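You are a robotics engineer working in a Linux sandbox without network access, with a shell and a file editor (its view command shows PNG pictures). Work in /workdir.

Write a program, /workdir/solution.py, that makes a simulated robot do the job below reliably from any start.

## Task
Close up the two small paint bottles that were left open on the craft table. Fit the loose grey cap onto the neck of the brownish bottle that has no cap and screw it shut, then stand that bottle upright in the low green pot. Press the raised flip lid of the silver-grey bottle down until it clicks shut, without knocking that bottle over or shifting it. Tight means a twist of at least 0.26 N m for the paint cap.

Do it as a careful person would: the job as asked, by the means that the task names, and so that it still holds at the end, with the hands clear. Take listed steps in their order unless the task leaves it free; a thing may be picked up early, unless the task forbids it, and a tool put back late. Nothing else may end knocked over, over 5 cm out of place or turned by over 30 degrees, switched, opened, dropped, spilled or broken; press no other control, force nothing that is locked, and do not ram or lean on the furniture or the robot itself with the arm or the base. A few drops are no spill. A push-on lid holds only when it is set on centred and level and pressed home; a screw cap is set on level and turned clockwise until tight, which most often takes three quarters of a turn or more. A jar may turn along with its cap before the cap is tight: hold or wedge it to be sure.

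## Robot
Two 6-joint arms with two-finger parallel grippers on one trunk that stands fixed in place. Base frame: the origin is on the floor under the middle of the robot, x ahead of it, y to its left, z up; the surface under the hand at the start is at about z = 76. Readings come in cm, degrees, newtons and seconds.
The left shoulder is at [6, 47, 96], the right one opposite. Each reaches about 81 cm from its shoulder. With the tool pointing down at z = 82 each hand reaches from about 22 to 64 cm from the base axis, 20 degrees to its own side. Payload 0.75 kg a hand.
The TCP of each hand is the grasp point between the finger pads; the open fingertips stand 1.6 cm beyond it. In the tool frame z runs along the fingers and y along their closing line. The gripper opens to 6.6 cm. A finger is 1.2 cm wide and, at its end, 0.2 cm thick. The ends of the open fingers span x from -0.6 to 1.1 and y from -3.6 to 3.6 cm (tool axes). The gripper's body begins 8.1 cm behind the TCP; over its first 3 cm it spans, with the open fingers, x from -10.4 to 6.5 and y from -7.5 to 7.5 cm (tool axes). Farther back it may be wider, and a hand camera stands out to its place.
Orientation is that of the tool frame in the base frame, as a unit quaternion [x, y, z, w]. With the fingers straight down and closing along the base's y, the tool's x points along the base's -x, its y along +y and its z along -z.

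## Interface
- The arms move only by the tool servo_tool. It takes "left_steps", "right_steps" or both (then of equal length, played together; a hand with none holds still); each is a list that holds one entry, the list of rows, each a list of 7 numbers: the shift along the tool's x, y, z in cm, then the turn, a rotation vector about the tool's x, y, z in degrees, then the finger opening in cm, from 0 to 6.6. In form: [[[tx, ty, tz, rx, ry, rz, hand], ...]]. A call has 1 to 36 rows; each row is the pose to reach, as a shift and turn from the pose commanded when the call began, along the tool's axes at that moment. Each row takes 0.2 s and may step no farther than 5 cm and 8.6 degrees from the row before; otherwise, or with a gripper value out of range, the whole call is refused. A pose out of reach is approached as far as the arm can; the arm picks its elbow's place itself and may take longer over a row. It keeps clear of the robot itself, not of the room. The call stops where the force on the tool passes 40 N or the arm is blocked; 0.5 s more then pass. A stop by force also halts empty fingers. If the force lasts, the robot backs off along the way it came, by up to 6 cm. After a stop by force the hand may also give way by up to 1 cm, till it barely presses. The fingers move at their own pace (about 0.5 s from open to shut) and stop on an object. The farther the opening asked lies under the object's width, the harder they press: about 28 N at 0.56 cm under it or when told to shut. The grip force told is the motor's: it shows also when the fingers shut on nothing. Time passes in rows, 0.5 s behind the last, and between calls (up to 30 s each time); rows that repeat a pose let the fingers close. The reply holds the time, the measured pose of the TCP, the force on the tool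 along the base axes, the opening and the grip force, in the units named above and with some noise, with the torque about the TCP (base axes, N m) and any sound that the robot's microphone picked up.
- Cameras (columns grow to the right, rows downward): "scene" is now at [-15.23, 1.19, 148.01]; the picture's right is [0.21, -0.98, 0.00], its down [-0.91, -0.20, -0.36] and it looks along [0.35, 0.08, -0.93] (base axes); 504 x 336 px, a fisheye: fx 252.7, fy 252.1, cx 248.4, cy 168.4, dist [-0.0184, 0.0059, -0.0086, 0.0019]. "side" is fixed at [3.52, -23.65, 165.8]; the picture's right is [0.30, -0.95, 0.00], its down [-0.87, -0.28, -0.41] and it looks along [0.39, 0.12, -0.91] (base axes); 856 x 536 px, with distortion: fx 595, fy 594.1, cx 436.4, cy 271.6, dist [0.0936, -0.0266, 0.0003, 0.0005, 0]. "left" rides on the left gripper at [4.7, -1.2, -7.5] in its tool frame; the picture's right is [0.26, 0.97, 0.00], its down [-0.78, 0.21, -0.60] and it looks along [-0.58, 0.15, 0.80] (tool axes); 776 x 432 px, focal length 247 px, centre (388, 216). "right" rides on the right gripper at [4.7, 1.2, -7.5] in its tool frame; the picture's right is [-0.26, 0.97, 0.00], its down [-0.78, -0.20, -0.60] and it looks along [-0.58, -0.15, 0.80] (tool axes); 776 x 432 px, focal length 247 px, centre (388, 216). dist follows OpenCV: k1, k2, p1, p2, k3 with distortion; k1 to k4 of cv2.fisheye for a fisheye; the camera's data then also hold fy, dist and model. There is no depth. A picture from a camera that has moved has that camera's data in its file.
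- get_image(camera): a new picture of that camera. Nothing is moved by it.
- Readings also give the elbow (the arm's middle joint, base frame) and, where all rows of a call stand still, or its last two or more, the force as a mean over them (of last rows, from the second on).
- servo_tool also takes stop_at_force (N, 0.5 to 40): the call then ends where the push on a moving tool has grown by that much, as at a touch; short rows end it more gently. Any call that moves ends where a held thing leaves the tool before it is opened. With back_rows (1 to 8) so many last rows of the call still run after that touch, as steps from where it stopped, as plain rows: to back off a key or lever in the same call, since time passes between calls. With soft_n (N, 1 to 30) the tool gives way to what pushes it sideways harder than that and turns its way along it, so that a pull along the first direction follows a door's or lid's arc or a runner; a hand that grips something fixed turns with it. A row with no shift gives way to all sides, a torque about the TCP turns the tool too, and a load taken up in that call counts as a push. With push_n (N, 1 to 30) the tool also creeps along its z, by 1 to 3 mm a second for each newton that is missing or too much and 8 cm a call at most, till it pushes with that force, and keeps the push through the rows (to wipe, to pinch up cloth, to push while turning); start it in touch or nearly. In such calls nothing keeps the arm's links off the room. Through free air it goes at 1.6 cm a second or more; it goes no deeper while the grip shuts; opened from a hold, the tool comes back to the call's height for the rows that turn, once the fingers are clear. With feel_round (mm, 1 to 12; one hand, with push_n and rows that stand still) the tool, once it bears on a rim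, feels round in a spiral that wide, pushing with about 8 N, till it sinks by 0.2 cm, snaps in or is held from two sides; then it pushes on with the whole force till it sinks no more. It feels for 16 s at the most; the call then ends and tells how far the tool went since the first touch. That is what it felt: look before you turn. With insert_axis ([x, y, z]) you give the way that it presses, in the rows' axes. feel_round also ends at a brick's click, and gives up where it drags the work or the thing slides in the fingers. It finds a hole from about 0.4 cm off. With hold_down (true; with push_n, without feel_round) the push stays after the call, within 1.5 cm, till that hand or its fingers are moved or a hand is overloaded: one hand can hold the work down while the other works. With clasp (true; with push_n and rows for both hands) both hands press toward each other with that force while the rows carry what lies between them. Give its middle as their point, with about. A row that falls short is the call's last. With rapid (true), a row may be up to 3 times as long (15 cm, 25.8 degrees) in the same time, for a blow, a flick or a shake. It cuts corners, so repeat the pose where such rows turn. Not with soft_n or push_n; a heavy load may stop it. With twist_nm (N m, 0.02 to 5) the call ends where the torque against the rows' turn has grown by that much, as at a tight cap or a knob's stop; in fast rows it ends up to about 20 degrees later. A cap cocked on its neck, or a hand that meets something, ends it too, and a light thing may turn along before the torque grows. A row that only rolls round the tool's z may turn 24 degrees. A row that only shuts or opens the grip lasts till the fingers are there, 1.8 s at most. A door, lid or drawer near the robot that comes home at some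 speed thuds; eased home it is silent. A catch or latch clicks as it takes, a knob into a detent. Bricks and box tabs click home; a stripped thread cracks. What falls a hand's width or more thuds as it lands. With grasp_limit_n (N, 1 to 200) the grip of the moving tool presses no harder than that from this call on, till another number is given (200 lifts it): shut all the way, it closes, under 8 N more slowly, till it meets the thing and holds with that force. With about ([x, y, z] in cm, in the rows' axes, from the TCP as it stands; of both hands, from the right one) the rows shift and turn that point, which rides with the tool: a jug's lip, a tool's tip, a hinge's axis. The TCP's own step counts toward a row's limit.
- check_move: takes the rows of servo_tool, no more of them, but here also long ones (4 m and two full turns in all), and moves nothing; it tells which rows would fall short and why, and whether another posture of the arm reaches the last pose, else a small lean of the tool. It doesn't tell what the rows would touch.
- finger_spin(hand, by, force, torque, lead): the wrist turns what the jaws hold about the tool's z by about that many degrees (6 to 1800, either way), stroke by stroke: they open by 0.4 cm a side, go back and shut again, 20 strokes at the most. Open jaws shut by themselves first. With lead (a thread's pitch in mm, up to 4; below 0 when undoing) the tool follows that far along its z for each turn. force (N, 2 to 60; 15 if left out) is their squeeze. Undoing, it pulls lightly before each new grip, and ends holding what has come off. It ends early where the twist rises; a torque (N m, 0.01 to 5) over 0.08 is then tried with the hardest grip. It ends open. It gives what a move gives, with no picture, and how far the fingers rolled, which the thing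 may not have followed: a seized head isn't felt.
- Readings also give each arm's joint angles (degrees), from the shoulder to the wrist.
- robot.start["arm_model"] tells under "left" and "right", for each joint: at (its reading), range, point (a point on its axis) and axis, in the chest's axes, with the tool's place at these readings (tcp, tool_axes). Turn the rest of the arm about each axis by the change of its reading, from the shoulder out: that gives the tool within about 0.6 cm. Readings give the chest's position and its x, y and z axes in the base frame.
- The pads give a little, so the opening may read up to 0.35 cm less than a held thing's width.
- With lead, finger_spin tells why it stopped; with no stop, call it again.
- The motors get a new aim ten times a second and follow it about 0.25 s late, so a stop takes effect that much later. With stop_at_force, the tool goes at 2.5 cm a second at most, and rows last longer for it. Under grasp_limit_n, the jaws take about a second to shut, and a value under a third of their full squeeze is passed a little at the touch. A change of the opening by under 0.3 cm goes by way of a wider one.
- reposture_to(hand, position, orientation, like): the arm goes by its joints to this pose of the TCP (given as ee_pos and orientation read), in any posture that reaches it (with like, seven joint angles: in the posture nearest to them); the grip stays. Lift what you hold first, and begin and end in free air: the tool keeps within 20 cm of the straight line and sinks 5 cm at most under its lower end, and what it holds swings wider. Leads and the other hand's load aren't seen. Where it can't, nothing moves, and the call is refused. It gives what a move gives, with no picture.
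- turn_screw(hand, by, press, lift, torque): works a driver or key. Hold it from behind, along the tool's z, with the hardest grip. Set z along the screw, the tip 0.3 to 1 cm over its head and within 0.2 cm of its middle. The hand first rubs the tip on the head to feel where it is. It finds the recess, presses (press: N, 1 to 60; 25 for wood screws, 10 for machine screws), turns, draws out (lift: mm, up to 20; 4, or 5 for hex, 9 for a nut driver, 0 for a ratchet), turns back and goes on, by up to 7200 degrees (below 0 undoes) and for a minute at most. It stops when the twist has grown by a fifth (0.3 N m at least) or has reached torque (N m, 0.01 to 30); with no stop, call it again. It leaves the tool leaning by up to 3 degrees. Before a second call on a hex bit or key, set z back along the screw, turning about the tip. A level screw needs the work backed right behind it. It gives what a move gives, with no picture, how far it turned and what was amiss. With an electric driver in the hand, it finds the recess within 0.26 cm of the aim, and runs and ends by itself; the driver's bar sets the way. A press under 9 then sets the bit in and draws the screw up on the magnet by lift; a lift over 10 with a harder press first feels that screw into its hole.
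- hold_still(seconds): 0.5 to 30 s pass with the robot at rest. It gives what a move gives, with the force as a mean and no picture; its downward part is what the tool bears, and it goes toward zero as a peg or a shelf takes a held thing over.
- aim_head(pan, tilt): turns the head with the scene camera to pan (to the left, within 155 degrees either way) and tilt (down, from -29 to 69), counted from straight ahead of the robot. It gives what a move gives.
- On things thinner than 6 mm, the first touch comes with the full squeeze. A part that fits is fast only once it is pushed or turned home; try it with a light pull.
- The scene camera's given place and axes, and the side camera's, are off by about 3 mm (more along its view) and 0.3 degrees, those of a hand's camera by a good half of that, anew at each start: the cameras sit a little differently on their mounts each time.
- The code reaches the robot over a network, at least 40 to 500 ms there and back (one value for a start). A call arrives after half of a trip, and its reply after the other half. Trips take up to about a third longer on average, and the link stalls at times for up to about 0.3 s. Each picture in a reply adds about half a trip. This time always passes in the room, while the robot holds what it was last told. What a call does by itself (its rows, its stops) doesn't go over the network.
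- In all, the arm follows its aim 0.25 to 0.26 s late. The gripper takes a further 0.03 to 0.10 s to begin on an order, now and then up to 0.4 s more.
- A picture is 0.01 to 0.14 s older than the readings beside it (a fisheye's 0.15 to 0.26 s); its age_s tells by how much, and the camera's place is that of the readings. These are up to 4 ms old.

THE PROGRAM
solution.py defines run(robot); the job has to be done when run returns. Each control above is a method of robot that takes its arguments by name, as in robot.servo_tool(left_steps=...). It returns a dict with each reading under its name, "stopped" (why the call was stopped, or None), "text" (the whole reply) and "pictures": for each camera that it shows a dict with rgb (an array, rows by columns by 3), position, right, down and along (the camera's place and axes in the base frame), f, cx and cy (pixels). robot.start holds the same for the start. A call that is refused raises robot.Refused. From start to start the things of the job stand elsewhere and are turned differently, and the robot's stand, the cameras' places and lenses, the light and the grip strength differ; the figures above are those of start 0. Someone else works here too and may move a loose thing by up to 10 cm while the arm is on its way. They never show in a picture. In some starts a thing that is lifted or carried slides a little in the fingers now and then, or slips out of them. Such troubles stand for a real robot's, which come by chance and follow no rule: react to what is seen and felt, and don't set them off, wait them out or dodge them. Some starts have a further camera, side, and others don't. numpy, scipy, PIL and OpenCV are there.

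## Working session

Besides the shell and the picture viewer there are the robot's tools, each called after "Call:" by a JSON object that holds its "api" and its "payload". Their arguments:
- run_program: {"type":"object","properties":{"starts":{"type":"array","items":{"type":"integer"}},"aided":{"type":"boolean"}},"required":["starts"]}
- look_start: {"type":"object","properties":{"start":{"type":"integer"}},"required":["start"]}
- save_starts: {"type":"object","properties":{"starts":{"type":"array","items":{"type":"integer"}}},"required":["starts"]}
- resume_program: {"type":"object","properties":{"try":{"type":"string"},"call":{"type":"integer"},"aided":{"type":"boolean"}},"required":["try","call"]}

Start 0 reads:
t: 0.0
left_ee_pos: [35.08, 5.03, 101.94]
left_orientation: [0.001, 1.0, 0.006, -0.004]
left_ft_force: [0.3, -0.3, -0.8]
left_wrist_torque: [0.04, 0.02, 0.01]
left_finger_gap: 6.59
left_gripper_force: 0.1
left_joint angles: [55.3, 33.8, 0.0, 47.9, 0.0, 99.1, 55.2]
left_elbow: [18.3, 29.21, 117.61]
right_ee_pos: [42.78, -37.5, 107.39]
right_orientation: [-0.001, 1.0, -0.003, -0.005]
right_ft_force: [-0.1, 0.0, 0.9]
right_wrist_torque: [0.01, -0.02, 0.0]
right_finger_gap: 6.59
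right_gripper_force: 0.0
right_joint angles: [14.6, 4.5, 0.0, 81.7, -0.2, 94.4, 14.4]
right_elbow: [14.0, -44.92, 125.4]
chest position: [-0.01, -0.01, 96.0]
chest axes: [[1.0, -0.0004, 0.0], [0.0004, 1.0, 0.0], [0.0, 0.0, 1.0]]
head pan, tilt: [12.2, 68.8]
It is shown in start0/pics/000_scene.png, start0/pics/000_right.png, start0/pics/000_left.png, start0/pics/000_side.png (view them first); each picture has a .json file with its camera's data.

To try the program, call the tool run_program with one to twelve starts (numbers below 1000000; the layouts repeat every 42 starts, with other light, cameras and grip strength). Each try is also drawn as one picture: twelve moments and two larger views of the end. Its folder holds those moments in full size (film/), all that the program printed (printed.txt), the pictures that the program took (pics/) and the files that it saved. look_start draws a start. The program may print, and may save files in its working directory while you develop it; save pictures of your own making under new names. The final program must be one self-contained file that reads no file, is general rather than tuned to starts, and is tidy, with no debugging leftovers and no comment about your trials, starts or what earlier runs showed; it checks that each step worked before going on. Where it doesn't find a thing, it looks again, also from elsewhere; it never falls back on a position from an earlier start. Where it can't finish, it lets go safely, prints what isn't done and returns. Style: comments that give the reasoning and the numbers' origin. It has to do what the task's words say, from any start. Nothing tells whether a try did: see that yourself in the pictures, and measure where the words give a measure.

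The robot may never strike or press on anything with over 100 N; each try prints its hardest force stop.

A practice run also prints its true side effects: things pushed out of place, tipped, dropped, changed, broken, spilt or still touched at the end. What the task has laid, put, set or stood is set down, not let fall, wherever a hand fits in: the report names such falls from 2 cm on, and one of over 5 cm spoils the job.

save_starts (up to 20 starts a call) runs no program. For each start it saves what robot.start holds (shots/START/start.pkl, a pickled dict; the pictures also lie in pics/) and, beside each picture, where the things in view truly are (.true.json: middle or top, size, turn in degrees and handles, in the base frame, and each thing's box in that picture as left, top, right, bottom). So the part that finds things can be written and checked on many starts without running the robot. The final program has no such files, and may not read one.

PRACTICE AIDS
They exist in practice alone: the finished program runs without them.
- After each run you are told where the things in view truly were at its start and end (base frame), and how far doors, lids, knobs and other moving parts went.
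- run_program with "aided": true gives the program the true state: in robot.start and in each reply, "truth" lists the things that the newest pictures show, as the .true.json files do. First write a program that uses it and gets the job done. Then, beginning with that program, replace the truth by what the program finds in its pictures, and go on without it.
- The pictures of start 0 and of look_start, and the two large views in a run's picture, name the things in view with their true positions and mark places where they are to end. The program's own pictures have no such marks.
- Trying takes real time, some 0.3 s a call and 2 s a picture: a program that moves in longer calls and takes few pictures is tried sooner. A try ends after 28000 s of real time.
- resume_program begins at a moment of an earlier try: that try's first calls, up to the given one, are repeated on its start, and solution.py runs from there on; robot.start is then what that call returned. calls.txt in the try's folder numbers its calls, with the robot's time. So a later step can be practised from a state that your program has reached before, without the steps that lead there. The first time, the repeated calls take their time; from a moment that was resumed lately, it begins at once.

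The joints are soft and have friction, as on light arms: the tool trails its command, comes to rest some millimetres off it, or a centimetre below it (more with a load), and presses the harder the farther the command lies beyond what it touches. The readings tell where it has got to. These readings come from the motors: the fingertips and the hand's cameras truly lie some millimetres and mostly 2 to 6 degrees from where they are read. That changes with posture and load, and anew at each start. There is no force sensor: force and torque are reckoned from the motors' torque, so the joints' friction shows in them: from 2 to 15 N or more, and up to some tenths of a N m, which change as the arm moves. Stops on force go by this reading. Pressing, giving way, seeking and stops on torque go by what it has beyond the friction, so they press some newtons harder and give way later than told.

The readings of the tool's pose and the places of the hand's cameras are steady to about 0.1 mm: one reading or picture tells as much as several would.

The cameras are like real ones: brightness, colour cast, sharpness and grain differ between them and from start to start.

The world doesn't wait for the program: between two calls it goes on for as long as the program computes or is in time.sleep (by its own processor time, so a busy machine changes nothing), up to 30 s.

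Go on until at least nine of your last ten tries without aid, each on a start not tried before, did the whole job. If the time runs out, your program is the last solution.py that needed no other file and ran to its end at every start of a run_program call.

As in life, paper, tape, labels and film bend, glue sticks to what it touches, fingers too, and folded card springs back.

```bash
cd /workdir; ls -laR . | head -50; cat start0/pics/*.json; nproc; free -g; python3 -V; pip list 2>/dev/null
```

```text
.:
total 16
drwxr-xr-x  4 agent agent 4096 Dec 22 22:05 .
drwxr-xr-x 22 root  root  4096 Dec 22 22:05 ..
drwxr-xr-x  2 agent agent 4096 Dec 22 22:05 pics
drwxr-xr-x  3 agent agent 4096 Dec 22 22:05 start0

./pics:
total 8
drwxr-xr-x 2 agent agent 4096 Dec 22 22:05 .
drwxr-xr-x 4 agent agent 4096 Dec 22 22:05 ..

./start0:
total 12
drwxr-xr-x 3 agent agent 4096 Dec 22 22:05 .
drwxr-xr-x 4 agent agent 4096 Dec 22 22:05 ..
drwxr-xr-x 2 agent agent 4096 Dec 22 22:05 pics

./start0/pics:
total 2104
drwxr-xr-x 2 agent agent   4096 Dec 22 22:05 .
drwxr-xr-x 3 agent agent   4096 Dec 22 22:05 ..
-rw-r--r-- 1 agent agent    195 Jan  1  1970 000_left.json
-rw-r--r-- 1 agent agent 568837 Jan  1  1970 000_left.png
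-rw-r--r-- 1 agent agent    199 Jan  1  1970 000_right.json
-rw-r--r-- 1 agent agent 584310 Jan  1  1970 000_right.png
-rw-r--r-- 1 agent agent    271 Jan  1  1970 000_scene.json
-rw-r--r-- 1 agent agent 256950 Jan  1  1970 000_scene.png
-rw-r--r-- 1 agent agent    271 Jan  1  1970 000_side.json
-rw-r--r-- 1 agent agent 713175 Jan  1  1970 000_side.png
{"position": [30.43, 3.76, 109.51], "right": [-0.2541, 0.9671, 0.0138], "down": [0.7812, 0.1968, 0.5926], "along": [0.5703, 0.1613, -0.8054], "f": 246.9, "cx": 388.0, "cy": 216.0, "age_s": 0.014}{"position": [38.11, -36.21, 115.04], "right": [0.2537, 0.9673, -0.0077], "down": [0.7824, -0.2004, 0.5897], "along": [0.5688, -0.1556, -0.8076], "f": 246.9, "cx": 388.0, "cy": 216.0, "age_s": 0.038}{"position": [-15.23, 1.19, 148.01], "right": [0.2117, -0.9773, 0.0], "down": [-0.9109, -0.1973, -0.3624], "along": [0.3541, 0.0767, -0.932], "f": 252.7, "cx": 248.4, "cy": 168.4, "fy": 252.1, "dist": [-0.0184, 0.0059, -0.0086, 0.0019], "model": "fisheye", "age_s": 0.17}{"position": [3.52, -23.65, 165.8], "right": [0.3019, -0.9533, 0.0], "down": [-0.8704, -0.2756, -0.408], "along": [0.3889, 0.1232, -0.913], "f": 595.0, "cx": 436.4, "cy": 271.6, "fy": 594.1, "dist": [0.0936, -0.0266, 0.0003, 0.0005, 0], "model": "radial", "age_s": 0.042}2
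               total        used        free      shared  buff/cache   available
Mem:               3           0           3           0           0           3
Swap:              0           0           0
Python 3.13.15
```

View /workdir/start0/pics/000_scene.png

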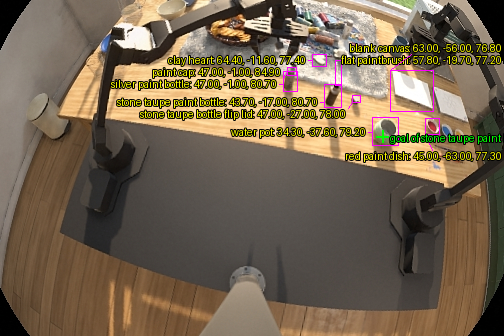

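View /workdir/start0/pics/000_side.png

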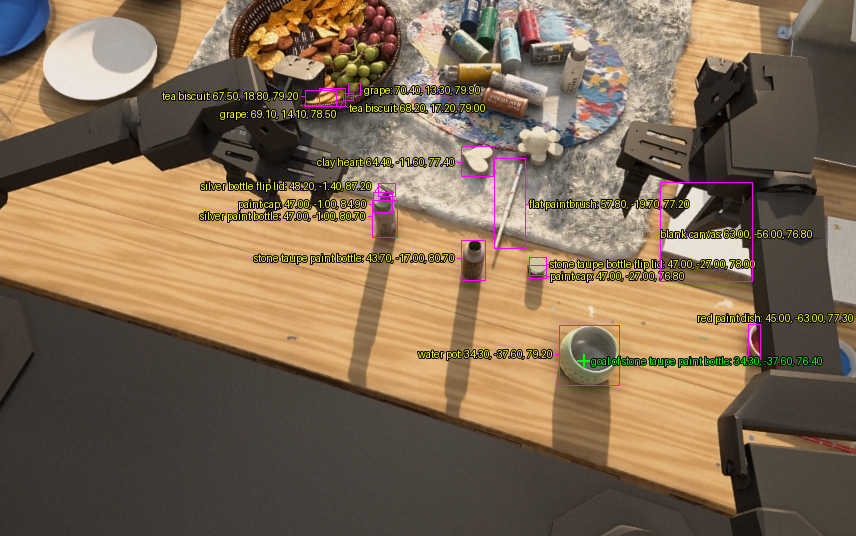

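View /workdir/start0/pics/000_left.png

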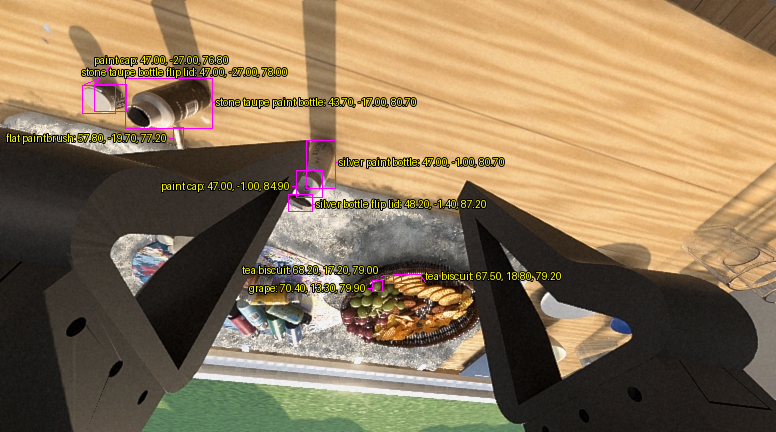

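View /workdir/start0/pics/000_right.png

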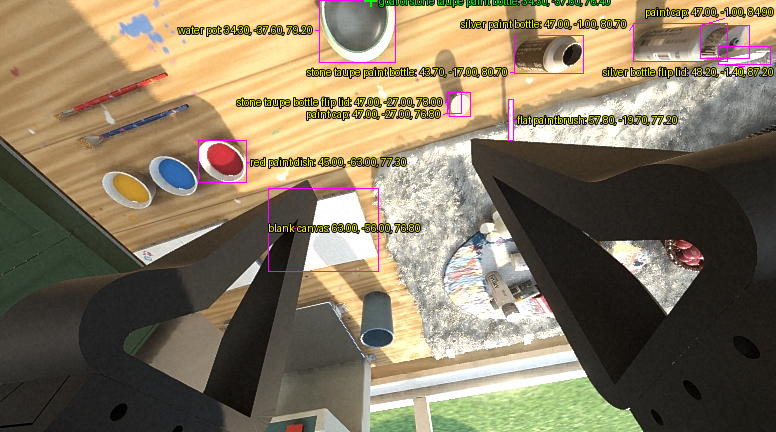

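Call:
{"api": "save_starts", "payload": {"starts": [0,1,2,3,4,5,6,7,8,9,10,11,12,13,14,15,16,17,18,19]}}

```text
shots/0: start.pkl, pics/000_scene.true.json, pics/000_right.true.json, pics/000_left.true.json, pics/000_side.true.json
shots/1: start.pkl, pics/000_scene.true.json, pics/000_right.true.json, pics/000_left.true.json, pics/000_side.true.json
shots/2: start.pkl, pics/000_scene.true.json, pics/000_right.true.json, pics/000_left.true.json, pics/000_side.true.json
shots/3: start.pkl, pics/000_scene.true.json, pics/000_right.true.json, pics/000_left.true.json, pics/000_side.true.json
shots/4: start.pkl, pics/000_scene.true.json, pics/000_right.true.json, pics/000_left.true.json, pics/000_side.true.json
shots/5: start.pkl, pics/000_scene.true.json, pics/000_right.true.json, pics/000_left.true.json, pics/000_side.true.json
shots/6: start.pkl, pics/000_scene.true.json, pics/000_right.true.json, pics/000_left.true.json, pics/000_side.true.json
shots/7: start.pkl, pics/000_scene.true.json, pics/000_right.true.json, pics/000_left.true.json, pics/000_side.true.json
shots/8: start.pkl, pics/000_scene.true.json, pics/000_right.true.json, pics/000_left.true.json, pics/000_side.true.json
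shots/9: start.pkl, pics/000_scene.true.json, pics/000_right.true.json, pics/000_left.true.json, pics/000_side.true.json
shots/10: start.pkl, pics/000_scene.true.json, pics/000_right.true.json, pics/000_left.true.json, pics/000_side.true.json
shots/11: start.pkl, pics/000_scene.true.json, pics/000_right.true.json, pics/000_left.true.json, pics/000_side.true.json
shots/12: start.pkl, pics/000_scene.true.json, pics/000_right.true.json, pics/000_left.true.json, pics/000_side.true.json
shots/13: start.pkl, pics/000_scene.true.json, pics/000_right.true.json, pics/000_left.true.json, pics/000_side.true.json
shots/14: start.pkl, pics/000_scene.true.json, pics/000_right.true.json, pics/000_left.true.json, pics/000_side.true.json
shots/15: start.pkl, pics/000_scene.true.json, pics/000_right.true.json, pics/000_left.true.json, pics/000_side.true.json
shots/16: start.pkl, pics/000_scene.true.json, pics/000_right.true.json, pics/000_left.true.json, pics/000_side.true.json
shots/17: start.pkl, pics/000_scene.true.json, pics/000_right.true.json, pics/000_left.true.json, pics/000_side.true.json
shots/18: start.pkl, pics/000_scene.true.json, pics/000_right.true.json, pics/000_left.true.json, pics/000_side.true.json
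shots/19: start.pkl, pics/000_scene.true.json, pics/000_right.true.json, pics/000_left.true.json, pics/000_side.true.json
```

```bash
cd /workdir; ls shots/0 shots/0/pics; cat shots/0/pics/000_side.true.json; python3 -c "
import pickle
d=pickle.load(open('shots/0/start.pkl','rb'))
for k,v in d.items():
    if k!='pictures': print(k,v)
for k,v in d['pictures'].items(): print(k,{a:(b if a!='rgb' else b.shape) for a,b in v.items()})
"; python3 -c "
import cv2,scipy,numpy;print(cv2.__version__,scipy.__version__,numpy.__version__)
import pkgutil;print([m.name for m in pkgutil.iter_modules() if 'site-packages' in str(m.module_finder)])"; which gcc g++ cc
```

```text
shots/0:
pics
start.pkl

shots/0/pics:
000_left.json
000_left.png
000_left.true.json
000_right.json
000_right.png
000_right.true.json
000_scene.json
000_scene.png
000_scene.true.json
000_side.json
000_side.png
000_side.true.json
{"time_s": 0.0, "things": [{"name": "stone taupe paint bottle", "centre": [43.7, -17.0, 80.7], "size": [3.4, 3.4, 9.4], "yaw": -36.0, "tilt": 0, "foot_top_z": [76.0, 85.4], "box": [461, 240, 485, 280]}, {"name": "water pot", "top": [34.3, -37.6, 76.4], "size": [4.6, 4.6], "yaw": -153.0}, {"name": "silver bottle flip lid", "centre": [48.2, -1.4, 87.2], "handles": [[47.8, -1.3, 88.6]], "moves": "turns", "axis": [0.3, 0.95, 0.0], "pivot": [48.4, -1.5, 85.7], "now": 70.0, "shut_open": [0.0, 150.0], "box": [378, 183, 395, 196]}, {"name": "paint cap", "centre": [47.0, -1.0, 84.9], "size": [2.8, 2.8, 1.6], "yaw": 180.0, "tilt": 0, "foot_top_z": [84.0, 85.7], "box": [373, 192, 392, 212]}, {"name": "silver paint bottle", "centre": [47.0, -1.0, 80.7], "size": [3.4, 3.4, 9.4], "yaw": 180.0, "tilt": 0, "foot_top_z": [76.0, 85.4], "box": [372, 200, 397, 237]}, {"name": "water pot", "centre": [34.3, -37.6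, 79.2], "size": [8.5, 8.2, 6.4], "yaw": -153.0, "tilt": 0, "foot_top_z": [76.0, 82.4], "box": [559, 325, 619, 385]}, {"name": "stone taupe bottle flip lid", "centre": [47.0, -27.0, 78.0], "handles": [[45.5, -26.7, 78.1]], "moves": "turns", "axis": [0.19, 0.98, 0.0], "pivot": [48.4, -27.3, 77.7], "now": -0.0, "shut_open": [0.0, 150.0], "box": [529, 257, 546, 275]}, {"name": "paint cap", "centre": [47.0, -27.0, 76.8], "size": [2.8, 2.8, 1.6], "yaw": 180.0, "tilt": 0, "foot_top_z": [76.0, 77.6], "box": [527, 265, 546, 278]}, {"name": "flat paintbrush", "centre": [57.8, -19.7, 77.2], "size": [18.6, 0.7, 0.7], "yaw": 0.0, "tilt": 0, "foot_top_z": [76.8, 77.5], "box": [494, 158, 525, 248]}, {"name": "red paint dish", "centre": [45.0, -63.0, 77.3], "size": [6.6, 6.4, 2.5], "yaw": 180.0, "tilt": 0, "foot_top_z": [76.0, 78.5], "box": [748, 324, 760, 359]}, {"name": "blank canvas", "centre": [63.0, -56.0, 76.8], "size": [20.0, 15.0, 1.7], "yaw": -92.0, "tilt": 0, "foot_top_z": [76.0, 77.7], "box": [660, 182, 752, 281]}, {"name": "clay heart", "centre": [64.4, -11.6, 77.4], "size": [5.7, 5.3, 1.2], "yaw": 180.0, "tilt": 0, "foot_top_z": [76.8, 78.0], "box": [461, 146, 493, 176]}, {"name": "tea biscuit", "centre": [67.5, 18.8, 79.2], "size": [5.7, 5.7, 0.5], "yaw": 177.0, "tilt": 27, "foot_top_z": [77.2, 81.3], "box": [305, 90, 336, 106]}, {"name": "tea biscuit", "centre": [68.2, 17.2, 79.0], "size": [5.7, 5.7, 0.5], "yaw": 177.0, "tilt": 27, "foot_top_z": [76.9, 81.0], "box": [319, 88, 345, 106]}, {"name": "grape", "centre": [69.1, 14.1, 78.5], "size": [1.9, 1.6, 1.6], "yaw": 180.0, "tilt": 0, "foot_top_z": [77.7, 79.3], "box": [343, 93, 353, 100]}, {"name": "grape", "centre": [70.4, 13.3, 79.9], "size": [2.2, 1.9, 1.9], "yaw": 180.0, "tilt": 0, "foot_top_z": [79.0, 80.9], "box":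 [348, 83, 360, 95]}]}stopped None
text t: 0.0
left_ee_pos: [35.08, 5.03, 101.94]
left_orientation: [0.001, 1.0, 0.006, -0.004]
left_ft_force: [0.3, -0.3, -0.8]
left_wrist_torque: [0.04, 0.02, 0.01]
left_finger_gap: 6.59
left_gripper_force: 0.1
left_joint angles: [55.3, 33.8, 0.0, 47.9, 0.0, 99.1, 55.2]
left_elbow: [18.3, 29.21, 117.61]
right_ee_pos: [42.78, -37.5, 107.39]
right_orientation: [-0.001, 1.0, -0.003, -0.005]
right_ft_force: [-0.1, 0.0, 0.9]
right_wrist_torque: [0.01, -0.02, 0.0]
right_finger_gap: 6.59
right_gripper_force: 0.0
right_joint angles: [14.6, 4.5, 0.0, 81.7, -0.2, 94.4, 14.4]
right_elbow: [14.0, -44.92, 125.4]
chest position: [-0.01, -0.01, 96.0]
chest axes: [[1.0, -0.0004, 0.0], [0.0004, 1.0, 0.0], [0.0, 0.0, 1.0]]
head pan, tilt: [12.2, 68.8]
t 0.0
left_ee_pos [35.08, 5.03, 101.94]
left_orientation [0.001, 1.0, 0.006, -0.004]
left_ft_force [0.3, -0.3, -0.8]
left_wrist_torque [0.04, 0.02, 0.01]
left_finger_gap 6.59
left_gripper_force 0.1
left_joint angles [55.3, 33.8, 0.0, 47.9, 0.0, 99.1, 55.2]
left_elbow [18.3, 29.21, 117.61]
right_ee_pos [42.78, -37.5, 107.39]
right_orientation [-0.001, 1.0, -0.003, -0.005]
right_ft_force [-0.1, 0.0, 0.9]
right_wrist_torque [0.01, -0.02, 0.0]
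right_finger_gap 6.59
right_gripper_force 0.0
right_joint angles [14.6, 4.5, 0.0, 81.7, -0.2, 94.4, 14.4]
right_elbow [14.0, -44.92, 125.4]
chest position [-0.01, -0.01, 96.0]
chest axes [[1.0, -0.0004, 0.0], [0.0004, 1.0, 0.0], [0.0, 0.0, 1.0]]
head pan, tilt [12.2, 68.8]
arm_model {'left': {'at': [55.3, 33.84, 0.0, 47.89, 0.02, 99.11, 55.17], 'range': [[-175.0, 175.0], [-104.0, 70.0], [0.0, 0.0], [2.0, 178.0], [-175.0, 175.0], [-105.0, 126.0], [-175.0, 175.0]], 'point': [[6.0, 47.0, -4.8], [6.0, 47.0, 0.0], [6.0, 47.0, 0.0], [18.33, 29.2, 21.6], [29.6, 12.93, 24.48], [35.23, 4.79, 25.92], [35.14, 4.92, 15.45]], 'axis': [[0.0, 0.0, -1.0], [0.8221, 0.5693, 0.0], [0.0, 0.0, 0.0], [0.8221, 0.5693, 0.0], [-0.5634, 0.8135, -0.1439], [0.8221, 0.5693, -0.0003], [0.0086, -0.0119, 0.9999]], 'slides': [False, False, False, False, False, False, False], 'tcp': [35.07, 5.03, 5.95], 'tool_axes': [[-1.0, 0.0014, 0.0079], [0.0015, 0.9999, 0.0119], [-0.0078, 0.0119, -0.9999]]}, 'right': {'at': [14.6, 4.54, 0.0, 81.75, -0.16, 94.39, 14.38], 'range': [[-175.0, 175.0], [-104.0, 70.0], [0.0, 0.0], [2.0, 178.0], [-175.0, 175.0], [-105.0, 126.0], [-175.0, 175.0]], 'point': [[6.0, -47.0, -4.81], [6.0, -47.0, 0.0], [6.0, -47.0, 0.0], [14.04, -44.9, 29.43], [33.36, -39.87, 30.73], [43.01, -37.36, 31.38], [42.9, -37.42, 20.9]], 'axis': [[0.0, 0.0, 1.0], [-0.2521, 0.9677, 0.0], [0.0, 0.0, 0.0], [-0.2521, 0.9677, 0.0], [0.9657, 0.2516, 0.0647], [-0.2519, 0.9677, -0.0028], [-0.0108, -0.0057, -0.9999]], 'slides': [False, False, False, False, False, False, False], 'tcp': [42.81, -37.47, 11.4], 'tool_axes': [[-0.9999, -0.0028, 0.01], [-0.0029, 1.0, -0.0056], [-0.01, -0.0057, -0.9999]]}}
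scene {'position': array([-15.23,   1.19, 148.01]), 'right': array([ 0.2117, -0.9773,  0.    ]), 'down': array([-0.9109, -0.1973, -0.3624]), 'along': array([ 0.3541,  0.0767, -0.932 ]), 'f': 252.7, 'cx': 248.4, 'cy': 168.4, 'fy': 252.1, 'dist': array([-0.0184,  0.0059, -0.0086,  0.0019]), 'model': 'fisheye', 'age_s': 0.17, 'rgb': (336, 504, 3)}
right {'position': array([ 38.11, -36.21, 115.04]), 'right': array([ 0.2537,  0.9673, -0.0077]), 'down': array([ 0.7824, -0.2004,  0.5897]), 'along': array([ 0.5688, -0.1556, -0.8076]), 'f': 246.9, 'cx': 388.0, 'cy': 216.0, 'age_s': 0.038, 'rgb': (432, 776, 3)}
left {'position': array([ 30.43,   3.76, 109.51]), 'right': array([-0.2541,  0.9671,  0.0138]), 'down': array([0.7812, 0.1968, 0.5926]), 'along': array([ 0.5703,  0.1613, -0.8054]), 'f': 246.9, 'cx': 388.0, 'cy': 216.0, 'age_s': 0.014, 'rgb': (432, 776, 3)}
side {'position': array([  3.52, -23.65, 165.8 ]), 'right': array([ 0.3019, -0.9533,  0.    ]), 'down': array([-0.8704, -0.2756, -0.408 ]), 'along': array([ 0.3889,  0.1232, -0.913 ]), 'f': 595.0, 'cx': 436.4, 'cy': 271.6, 'fy': 594.1, 'dist': array([ 0.0936, -0.0266,  0.0003,  0.0005,  0.    ]), 'model': 'radial', 'age_s': 0.042, 'rgb': (536, 856, 3)}
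4.12.0 1.16.1 2.3.5
['OpenGL', 'PIL', 'absl', 'etils', 'fsspec', 'glfw', 'importlib_resources', 'mujoco', 'numpy', 'scipy', 'typing_extensions', 'zipp']which: no gcc in (/usr/local/sbin:/usr/local/bin:/usr/sbin:/usr/bin:/sbin:/bin)
which: no g++ in (/usr/local/sbin:/usr/local/bin:/usr/sbin:/usr/bin:/sbin:/bin)
which: no cc in (/usr/local/sbin:/usr/local/bin:/usr/sbin:/usr/bin:/sbin:/bin)
```

Call:
{"api": "save_starts", "payload": {"starts": [20,21,22,23,24,25,26,27,28,29,30,31,32,33,34,35,36,37,38,39]}}

```text
shots/20: start.pkl, pics/000_scene.true.json, pics/000_right.true.json, pics/000_left.true.json, pics/000_side.true.json
shots/21: start.pkl, pics/000_scene.true.json, pics/000_right.true.json, pics/000_left.true.json, pics/000_side.true.json
shots/22: start.pkl, pics/000_scene.true.json, pics/000_right.true.json, pics/000_left.true.json, pics/000_side.true.json
shots/23: start.pkl, pics/000_scene.true.json, pics/000_right.true.json, pics/000_left.true.json, pics/000_side.true.json
shots/24: start.pkl, pics/000_scene.true.json, pics/000_right.true.json, pics/000_left.true.json, pics/000_side.true.json
shots/25: start.pkl, pics/000_scene.true.json, pics/000_right.true.json, pics/000_left.true.json, pics/000_side.true.json
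shots/26: start.pkl, pics/000_scene.true.json, pics/000_right.true.json, pics/000_left.true.json, pics/000_side.true.json
shots/27: start.pkl, pics/000_scene.true.json, pics/000_right.true.json, pics/000_left.true.json, pics/000_side.true.json
shots/28: start.pkl, pics/000_scene.true.json, pics/000_right.true.json, pics/000_left.true.json, pics/000_side.true.json
shots/29: start.pkl, pics/000_scene.true.json, pics/000_right.true.json, pics/000_left.true.json, pics/000_side.true.json
shots/30: start.pkl, pics/000_scene.true.json, pics/000_right.true.json, pics/000_left.true.json, pics/000_side.true.json
shots/31: start.pkl, pics/000_scene.true.json, pics/000_right.true.json, pics/000_left.true.json, pics/000_side.true.json
shots/32: start.pkl, pics/000_scene.true.json, pics/000_right.true.json, pics/000_left.true.json, pics/000_side.true.json
shots/33: start.pkl, pics/000_scene.true.json, pics/000_right.true.json, pics/000_left.true.json, pics/000_side.true.json
shots/34: start.pkl, pics/000_scene.true.json, pics/000_right.true.json, pics/000_left.true.json, pics/000_side.true.json
shots/35: start.pkl, pics/000_scene.true.json, pics/000_right.true.json, pics/000_left.true.json, pics/000_side.true.json
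shots/36: start.pkl, pics/000_scene.true.json, pics/000_right.true.json, pics/000_left.true.json, pics/000_side.true.json
shots/37: start.pkl, pics/000_scene.true.json, pics/000_right.true.json, pics/000_left.true.json, pics/000_side.true.json
shots/38: start.pkl, pics/000_scene.true.json, pics/000_right.true.json, pics/000_left.true.json, pics/000_side.true.json
shots/39: start.pkl, pics/000_scene.true.json, pics/000_right.true.json, pics/000_left.true.json, pics/000_side.true.json
```

```bash
cd /workdir; mkdir -p dev; cat > dev/common.py <<'E'
import json,pickle,glob,numpy as np,os
def load(s):
    d=pickle.load(open(f'/workdir/shots/{s}/start.pkl','rb'))
    T=[]
    for f in glob.glob(f'/workdir/shots/{s}/pics/*.true.json'):
        T+=json.load(open(f))['things']
    return d,T
def pick(T):
    o={}
    for t in T:
        n=t['name']
        if n=='paint cap': o['cap' if t['centre'][2]<t['foot_top_z'][0]+1 and not any(abs(u.get('centre',[0,0])[0]-t['centre'][0])<.5 and abs(u.get('centre',[0,0])[1]-t['centre'][1])<.5 and u['name']=='silver paint bottle' for u in T) else 'scap']=t
        elif n=='water pot': o['pot' if 'centre' in t else 'potin']=t
        elif n=='silver paint bottle': o['silver']=t
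        elif n=='silver bottle flip lid': o['lid']=t
        elif n.endswith('paint bottle'): o['brown']=t
        elif n.endswith('flip lid'): o['caplid']=t
    return o
E
cd dev; python3 -c "
from common import *
names=set()
for s in range(40):
    d,T=load(s);o=pick(T)
    names|={t['name'] for t in T}
    print(s,'B',o['brown']['centre'],o['brown']['size'],'C',o['cap']['centre'],o['cap']['yaw'],'P',o['pot']['centre'],o['pot']['size'],'S',o['silver']['centre'],o['silver']['yaw'],o['lid']['axis'],o['lid']['now'],d['left_ee_pos'],d['right_ee_pos'])
print(names)
"
```

```text
0 B [43.7, -17.0, 80.7] [3.4, 3.4, 9.4] C [47.0, -27.0, 76.8] 180.0 P [34.3, -37.6, 79.2] [8.5, 8.2, 6.4] S [47.0, -1.0, 80.7] 180.0 [0.3, 0.95, 0.0] 70.0 [35.08, 5.03, 101.94] [42.78, -37.5, 107.39]
1 B [45.9, -9.6, 80.7] [3.4, 3.4, 9.4] C [47.0, -22.0, 76.8] 180.0 P [44.8, -35.5, 79.2] [8.5, 8.2, 6.4] S [47.0, 4.0, 80.7] 180.0 [0.3, 0.95, 0.0] 70.0 [27.83, 8.3, 106.22] [32.19, -26.76, 109.78]
2 B [44.5, -6.0, 80.7] [3.4, 3.4, 9.4] C [47.0, -22.0, 76.8] 180.0 P [41.2, -39.5, 79.2] [8.5, 8.2, 6.4] S [47.0, 4.0, 80.7] 180.0 [0.3, 0.95, 0.0] 70.0 [34.78, 6.75, 102.89] [30.58, -17.86, 106.72]
3 B [44.6, -11.0, 80.7] [3.4, 3.4, 9.4] C [47.0, -22.0, 76.8] 180.0 P [39.9, -39.0, 79.2] [8.5, 8.2, 6.4] S [47.0, 4.0, 80.7] -180.0 [0.3, 0.95, 0.0] 70.0 [28.11, 7.15, 106.56] [39.72, -32.77, 109.58]
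4 B [46.9, -9.8, 80.7] [3.4, 3.4, 9.4] C [47.0, -27.0, 76.8] 180.0 P [39.1, -40.8, 79.2] [8.5, 8.2, 6.4] S [47.0, -1.0, 80.7] 180.0 [0.3, 0.95, 0.0] 70.0 [28.95, 1.85, 103.85] [44.62, -37.19, 103.61]
5 B [45.7, -6.4, 80.7] [3.4, 3.4, 9.4] C [47.0, -22.0, 76.8] 180.0 P [42.6, -42.3, 79.2] [8.5, 8.2, 6.4] S [47.0, 4.0, 80.7] -180.0 [0.3, 0.95, 0.0] 70.0 [28.65, 4.34, 106.92] [38.59, -23.73, 101.91]
6 B [45.5, -7.8, 80.7] [3.4, 3.4, 9.4] C [47.0, -22.0, 76.8] 180.0 P [43.5, -34.9, 79.2] [8.5, 8.2, 6.4] S [47.0, 4.0, 80.7] 180.0 [0.3, 0.95, 0.0] 70.0 [28.05, 7.57, 106.75] [30.64, -17.81, 107.83]
7 B [47.1, -5.6, 80.7] [3.4, 3.4, 9.4] C [47.0, -22.0, 76.8] 180.0 P [38.4, -41.2, 79.2] [8.5, 8.2, 6.4] S [47.0, 4.0, 80.7] 180.0 [0.3, 0.95, 0.0] 70.0 [34.87, 5.89, 99.02] [35.01, -22.9, 106.56]
8 B [44.9, -12.1, 80.7] [3.4, 3.4, 9.4] C [47.0, -22.0, 76.8] 180.0 P [35.2, -33.6, 79.2] [8.5, 8.2, 6.4] S [47.0, 4.0, 80.7] 180.0 [0.3, 0.95, 0.0] 70.0 [34.82, 6.55, 101.7] [29.99, -18.89, 108.71]
9 B [44.7, -8.4, 80.7] [3.4, 3.4, 9.4] C [47.0, -22.0, 76.8] 180.0 P [35.9, -30.6, 79.2] [8.5, 8.2, 6.4] S [47.0, 4.0, 80.7] 180.0 [0.3, 0.95, 0.0] 70.0 [28.61, 4.87, 106.77] [41.22, -26.7, 104.03]
10 B [45.0, -8.1, 80.7] [3.4, 3.4, 9.4] C [47.0, -22.0, 76.8] 180.0 P [39.1, -38.7, 79.2] [8.5, 8.2, 6.4] S [47.0, 4.0, 80.7] 180.0 [0.3, 0.95, 0.0] 70.0 [34.95, 5.24, 99.07] [29.07, -20.29, 111.82]
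11 B [51.0, -4.1, 80.7] [3.4, 3.4, 9.4] C [52.0, -22.0, 76.8] 180.0 P [48.6, -34.1, 79.2] [8.5, 8.2, 6.4] S [52.0, 4.0, 80.7] 180.0 [0.3, 0.95, 0.0] 70.0 [27.91, 7.98, 107.53] [26.01, -12.86, 110.02]
12 B [44.3, -11.9, 80.7] [3.4, 3.4, 9.4] C [47.0, -22.0, 76.8] 180.0 P [38.2, -23.9, 79.2] [8.5, 8.2, 6.4] S [47.0, 4.0, 80.7] 180.0 [0.3, 0.95, 0.0] 70.0 [34.96, 5.63, 102.58] [37.3, -29.58, 103.99]
13 B [45.8, -7.1, 80.7] [3.4, 3.4, 9.4] C [47.0, -22.0, 76.8] 180.0 P [38.1, -35.6, 79.2] [8.5, 8.2, 6.4] S [47.0, 4.0, 80.7] 180.0 [0.3, 0.95, 0.0] 70.0 [27.89, 8.15, 105.16] [30.81, -17.56, 108.95]
14 B [44.1, -4.5, 80.7] [3.4, 3.4, 9.4] C [47.0, -22.0, 76.8] 180.0 P [44.5, -44.0, 79.2] [8.5, 8.2, 6.4] S [47.0, 4.0, 80.7] 180.0 [0.3, 0.95, 0.0] 70.0 [34.76, 6.67, 99.05] [32.54, -26.3, 112.04]
15 B [45.6, -4.6, 80.7] [3.4, 3.4, 9.4] C [47.0, -22.0, 76.8] 180.0 P [37.7, -42.9, 79.2] [8.5, 8.2, 6.4] S [47.0, 4.0, 80.7] 180.0 [0.3, 0.95, 0.0] 70.0 [34.52, 7.99, 103.29] [37.03, -26.55, 106.2]
16 B [46.3, -2.8, 80.7] [3.4, 3.4, 9.4] C [47.0, -17.0, 76.8] 180.0 P [35.2, -24.6, 79.2] [8.5, 8.2, 6.4] S [47.0, 9.0, 80.7] 180.0 [0.3, 0.95, 0.0] 70.0 [34.05, 9.67, 103.82] [32.88, -13.13, 99.2]
17 B [46.4, -5.7, 80.7] [3.4, 3.4, 9.4] C [47.0, -22.0, 76.8] 180.0 P [41.0, -44.5, 79.2] [8.5, 8.2, 6.4] S [47.0, 4.0, 80.7] -180.0 [0.3, 0.95, 0.0] 70.0 [34.44, 8.27, 99.11] [42.52, -32.17, 105.59]
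18 B [46.8, 0.2, 80.7] [3.4, 3.4, 9.4] C [47.0, -17.0, 76.8] 180.0 P [45.0, -39.0, 79.2] [8.5, 8.2, 6.4] S [47.0, 9.0, 80.7] 180.0 [0.3, 0.95, 0.0] 70.0 [27.43, 9.55, 106.24] [35.03, -22.9, 105.13]
19 B [50.0, -14.7, 80.7] [3.4, 3.4, 9.4] C [52.0, -27.0, 76.8] 180.0 P [41.9, -27.2, 79.2] [8.5, 8.2, 6.4] S [52.0, -1.0, 80.7] 180.0 [0.3, 0.95, 0.0] 70.0 [35.21, 4.0, 99.06] [32.93, -29.72, 106.37]
20 B [46.3, -5.0, 80.7] [3.4, 3.4, 9.4] C [47.0, -22.0, 76.8] 180.0 P [38.6, -41.5, 79.2] [8.5, 8.2, 6.4] S [47.0, 4.0, 80.7] 180.0 [0.3, 0.95, 0.0] 70.0 [34.07, 9.6, 99.18] [36.78, -19.97, 103.92]
21 B [43.8, -7.1, 80.7] [3.4, 3.4, 9.4] C [47.0, -17.0, 76.8] 180.0 P [36.5, -21.6, 79.2] [8.5, 8.2, 6.4] S [47.0, 9.0, 80.7] 180.0 [0.3, 0.95, 0.0] 70.0 [34.41, 8.24, 99.12] [35.34, -22.39, 103.88]
22 B [44.1, -10.7, 80.7] [3.4, 3.4, 9.4] C [47.0, -22.0, 76.8] 180.0 P [45.1, -35.7, 79.2] [8.5, 8.2, 6.4] S [47.0, 4.0, 80.7] -180.0 [0.3, 0.95, 0.0] 70.0 [35.03, 5.04, 98.99] [43.33, -31.61, 103.32]
23 B [47.2, -9.2, 80.7] [3.4, 3.4, 9.4] C [47.0, -27.0, 76.8] 180.0 P [35.8, -37.2, 79.2] [8.5, 8.2, 6.4] S [47.0, -1.0, 80.7] 180.0 [0.3, 0.95, 0.0] 70.0 [35.1, 4.09, 99.1] [44.11, -40.96, 105.04]
24 B [47.4, -9.9, 80.7] [3.4, 3.4, 9.4] C [47.0, -27.0, 76.8] 180.0 P [38.6, -35.8, 79.2] [8.5, 8.2, 6.4] S [47.0, -1.0, 80.7] -180.0 [0.3, 0.95, 0.0] 70.0 [34.82, 6.28, 99.08] [34.5, -31.44, 107.95]
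25 B [46.1, -7.3, 80.7] [3.4, 3.4, 9.4] C [47.0, -22.0, 76.8] 180.0 P [46.5, -40.7, 79.2] [8.5, 8.2, 6.4] S [47.0, 4.0, 80.7] 180.0 [0.3, 0.95, 0.0] 70.0 [35.17, 3.92, 102.04] [36.95, -28.17, 110.28]
26 B [43.7, -5.4, 80.7] [3.4, 3.4, 9.4] C [47.0, -22.0, 76.8] 180.0 P [37.1, -32.7, 79.2] [8.5, 8.2, 6.4] S [47.0, 4.0, 80.7] 180.0 [0.3, 0.95, 0.0] 70.0 [34.22, 8.94, 99.12] [31.31, -16.53, 106.58]
27 B [46.4, -14.0, 80.7] [3.4, 3.4, 9.4] C [47.0, -27.0, 76.8] 180.0 P [37.7, -46.3, 79.2] [8.5, 8.2, 6.4] S [47.0, -1.0, 80.7] 180.0 [0.3, 0.95, 0.0] 70.0 [34.92, 5.46, 99.05] [32.41, -26.5, 108.58]
28 B [43.9, -9.1, 80.7] [3.4, 3.4, 9.4] C [47.0, -22.0, 76.8] 180.0 P [34.5, -33.4, 79.2] [8.5, 8.2, 6.4] S [47.0, 4.0, 80.7] 180.0 [0.3, 0.95, 0.0] 70.0 [34.08, 9.56, 102.9] [30.65, -17.81, 107.26]
29 B [46.6, -7.5, 80.7] [3.4, 3.4, 9.4] C [47.0, -22.0, 76.8] 180.0 P [39.4, -31.4, 79.2] [8.5, 8.2, 6.4] S [47.0, 4.0, 80.7] 180.0 [0.3, 0.95, 0.0] 70.0 [34.72, 6.96, 103.5] [33.05, -25.56, 110.67]
30 B [47.0, -4.5, 80.7] [3.4, 3.4, 9.4] C [47.0, -22.0, 76.8] 180.0 P [42.6, -40.1, 79.2] [8.5, 8.2, 6.4] S [47.0, 4.0, 80.7] 180.0 [0.3, 0.95, 0.0] 70.0 [34.9, 6.24, 103.6] [34.72, -23.28, 104.69]
31 B [44.3, -12.3, 80.7] [3.4, 3.4, 9.4] C [47.0, -22.0, 76.8] 180.0 P [42.8, -33.8, 79.2] [8.5, 8.2, 6.4] S [47.0, 4.0, 80.7] 180.0 [0.3, 0.95, 0.0] 70.0 [28.75, 3.86, 104.05] [33.79, -24.61, 109.3]
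32 B [45.1, -3.5, 80.7] [3.4, 3.4, 9.4] C [47.0, -17.0, 76.8] 180.0 P [45.0, -27.5, 79.2] [8.5, 8.2, 6.4] S [47.0, 9.0, 80.7] -180.0 [0.3, 0.95, 0.0] 70.0 [34.01, 9.79, 99.13] [31.85, -15.46, 106.42]
33 B [46.6, -12.1, 80.7] [3.4, 3.4, 9.4] C [47.0, -27.0, 76.8] 180.0 P [39.9, -41.2, 79.2] [8.5, 8.2, 6.4] S [47.0, -1.0, 80.7] 180.0 [0.3, 0.95, 0.0] 70.0 [35.11, 4.56, 101.33] [41.14, -38.47, 106.58]
34 B [46.1, -3.6, 80.7] [3.4, 3.4, 9.4] C [47.0, -22.0, 76.8] 180.0 P [46.3, -35.1, 79.2] [8.5, 8.2, 6.4] S [47.0, 4.0, 80.7] 180.0 [0.3, 0.95, 0.0] 70.0 [33.64, 11.13, 99.2] [36.07, -21.06, 101.48]
35 B [47.7, -9.4, 80.7] [3.4, 3.4, 9.4] C [47.0, -22.0, 76.8] 180.0 P [38.5, -38.2, 79.2] [8.5, 8.2, 6.4] S [47.0, 4.0, 80.7] -180.0 [0.3, 0.95, 0.0] 70.0 [34.78, 6.61, 99.04] [46.03, -31.77, 101.25]
36 B [44.9, -5.8, 80.7] [3.4, 3.4, 9.4] C [47.0, -22.0, 76.8] 180.0 P [39.4, -34.5, 79.2] [8.5, 8.2, 6.4] S [47.0, 4.0, 80.7] 180.0 [0.3, 0.95, 0.0] 70.0 [34.74, 6.63, 99.05] [31.04, -17.07, 109.05]
37 B [48.8, -7.7, 80.7] [3.4, 3.4, 9.4] C [52.0, -22.0, 76.8] 180.0 P [40.8, -30.8, 79.2] [8.5, 8.2, 6.4] S [52.0, 4.0, 80.7] 180.0 [0.3, 0.95, 0.0] 70.0 [34.57, 7.78, 101.96] [35.44, -22.23, 107.41]
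38 B [46.2, -6.4, 80.7] [3.4, 3.4, 9.4] C [47.0, -22.0, 76.8] 180.0 P [41.1, -37.8, 79.2] [8.5, 8.2, 6.4] S [47.0, 4.0, 80.7] -180.0 [0.3, 0.95, 0.0] 70.0 [35.05, 4.83, 99.02] [39.76, -25.29, 103.89]
39 B [47.4, -8.1, 80.7] [3.4, 3.4, 9.4] C [47.0, -22.0, 76.8] 180.0 P [40.2, -38.6, 79.2] [8.5, 8.2, 6.4] S [47.0, 4.0, 80.7] 180.0 [0.3, 0.95, 0.0] 70.0 [34.85, 6.25, 99.11] [36.48, -20.33, 102.03]
{'red paint dish', 'stone taupe paint bottle', 'paint cap', 'stone taupe bottle flip lid', 'clay heart', 'blank canvas', 'blue paint dish', 'silver paint bottle', 'tea biscuit', 'flat paintbrush', 'right table drawer', 'water pot', 'grape', 'clay flower', 'silver bottle flip lid'}
```

```bash
cd /workdir/dev; python3 -c "
from common import *
import cv2
ims=[]
for s in range(12):
    d,T=load(s)
    ims.append(d['pictures']['scene']['rgb'])
cv2.imwrite('/tmp/a.png',np.vstack([np.hstack(ims[i:i+3]) for i in range(0,12,3)])[:,:,::-1])
d,T=load(0)
a=d['pictures']['right']['rgb'][0:130,300:776]
b=d['pictures']['side']['rgb'][170:400,350:630]
c=d['pictures']['left']['rgb'][60:220,70:350]
r=lambda a,w:cv2.resize(a,None,fx=w/a.shape[1],fy=w/a.shape[1],interpolation=cv2.INTER_CUBIC)
cv2.imwrite('/tmp/b.png',np.vstack([r(a,1400),r(c,1400)])[:,:,::-1])
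print([ 'side' in load(s)[0]['pictures'] for s in range(40)])
for s in range(0,40,4):
    d,T=load(s)
    print({k:(p['position'],p['f'],p['cx'],p['cy'],p['rgb'].shape) for k,p in d['pictures'].items()},d['head pan, tilt'],d['chest position'])
"
```

```text
[True, True, True, True, True, True, True, True, True, True, True, True, True, True, True, True, True, True, True, True, True, True, True, True, True, True, True, True, True, True, True, True, True, True, True, True, True, True, True, True]
{'scene': (array([-15.23,   1.19, 148.01]), 252.7, 248.4, 168.4, (336, 504, 3)), 'right': (array([ 38.11, -36.21, 115.04]), 246.9, 388.0, 216.0, (432, 776, 3)), 'left': (array([ 30.43,   3.76, 109.51]), 246.9, 388.0, 216.0, (432, 776, 3)), 'side': (array([  3.52, -23.65, 165.8 ]), 595.0, 436.4, 271.6, (536, 856, 3))} [12.2, 68.8] [-0.01, -0.01, 96.0]
{'scene': (array([-13.74,   0.37, 149.27]), 252.7, 248.4, 168.4, (336, 504, 3)), 'right': (array([ 39.9 , -35.91, 111.24]), 246.9, 388.0, 216.0, (432, 776, 3)), 'left': (array([ 24.3 ,   0.62, 111.35]), 246.9, 388.0, 216.0, (432, 776, 3)), 'side': (array([  5.  , -15.54, 166.78]), 709.8, 436.4, 271.6, (536, 856, 3))} [3.0, 57.3] [0.01, 0.01, 96.0]
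{'scene': (array([-13.13,   1.14, 150.13]), 252.7, 248.4, 168.4, (336, 504, 3)), 'right': (array([ 25.34, -17.55, 116.33]), 246.9, 388.0, 216.0, (432, 776, 3)), 'left': (array([ 30.19,   5.17, 109.24]), 246.9, 388.0, 216.0, (432, 776, 3)), 'side': (array([ 35.03,  -8.63, 170.64]), 571.8, 436.4, 271.6, (536, 856, 3))} [8.5, 50.6] [-0.02, -0.01, 96.0]
{'scene': (array([-15.51,  -2.75, 148.24]), 252.7, 248.4, 168.4, (336, 504, 3)), 'right': (array([ 32.61, -28.26, 111.63]), 246.9, 388.0, 216.0, (432, 776, 3)), 'left': (array([ 30.4 ,   4.34, 110.09]), 246.9, 388.0, 216.0, (432, 776, 3)), 'side': (array([ 11.69, -23.86, 164.94]), 612.8, 436.4, 271.6, (536, 856, 3))} [-28.0, 66.5] [0.01, -0.0, 96.01]
{'scene': (array([-13.79,  -4.4 , 151.02]), 252.7, 248.4, 168.4, (336, 504, 3)), 'right': (array([ 28.24, -11.87, 106.84]), 246.9, 388.0, 216.0, (432, 776, 3)), 'left': (array([ 29.31,   8.35, 111.35]), 246.9, 388.0, 216.0, (432, 776, 3)), 'side': (array([ 52.66, -12.39, 167.4 ]), 709.8, 436.4, 271.6, (536, 856, 3))} [-32.5, 44.2] [0.01, 0.01, 96.01]
{'scene': (array([-13.32,  -5.13, 152.97]), 252.7, 248.4, 168.4, (336, 504, 3)), 'right': (array([ 32.15, -18.7 , 111.5 ]), 246.9, 388.0, 216.0, (432, 776, 3)), 'left': (array([ 29.34,   8.3 , 106.71]), 246.9, 388.0, 216.0, (432, 776, 3)), 'side': (array([ 43.46,  -5.73, 171.63]), 560.3, 436.4, 271.6, (536, 856, 3))} [-34.8, 31.2] [0.01, -0.0, 96.01]
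{'scene': (array([-11.62,   1.1 , 153.63]), 252.7, 248.4, 168.4, (336, 504, 3)), 'right': (array([ 29.91, -30.15, 115.56]), 246.9, 388.0, 216.0, (432, 776, 3)), 'left': (array([ 30.12,   4.89, 106.58]), 246.9, 388.0, 216.0, (432, 776, 3)), 'side': (array([  3.27, -11.47, 163.68]), 709.8, 436.4, 271.6, (536, 856, 3))} [6.9, 27.0] [-0.01, -0.01, 96.0]
{'scene': (array([-1.2370e+01, -1.3000e-01,  1.5128e+02]), 252.7, 248.4, 168.4, (336, 504, 3)), 'right': (array([ 25.95, -16.51, 114.85]), 246.9, 388.0, 216.0, (432, 776, 3)), 'left': (array([ 29.38,   8.21, 110.45]), 246.9, 388.0, 216.0, (432, 776, 3)), 'side': (array([ 58.5 ,  -7.63, 165.35]), 709.8, 436.4, 271.6, (536, 856, 3))} [-1.0, 42.4] [0.01, -0.0, 96.0]
{'scene': (array([-15.22,  -1.08, 148.02]), 252.7, 248.4, 168.4, (336, 504, 3)), 'right': (array([ 27.22, -14.16, 114.04]), 246.9, 388.0, 216.0, (432, 776, 3)), 'left': (array([ 29.33,   8.44, 106.66]), 246.9, 388.0, 216.0, (432, 776, 3)), 'side': (array([ 60.24,  -2.59, 164.37]), 709.8, 436.4, 271.6, (536, 856, 3))} [-11.2, 68.8] [0.0, -0.01, 95.98]
{'scene': (array([-12.18,  -2.82, 152.91]), 252.7, 248.4, 168.4, (336, 504, 3)), 'right': (array([ 26.4 , -15.74, 116.68]), 246.9, 388.0, 216.0, (432, 776, 3)), 'left': (array([ 30.07,   5.25, 106.59]), 246.9, 388.0, 216.0, (432, 776, 3)), 'side': (array([ 58.2 ,  -6.2 , 165.15]), 698.9, 436.4, 271.6, (536, 856, 3))} [-18.3, 31.6] [0.02, 0.02, 95.99]
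```

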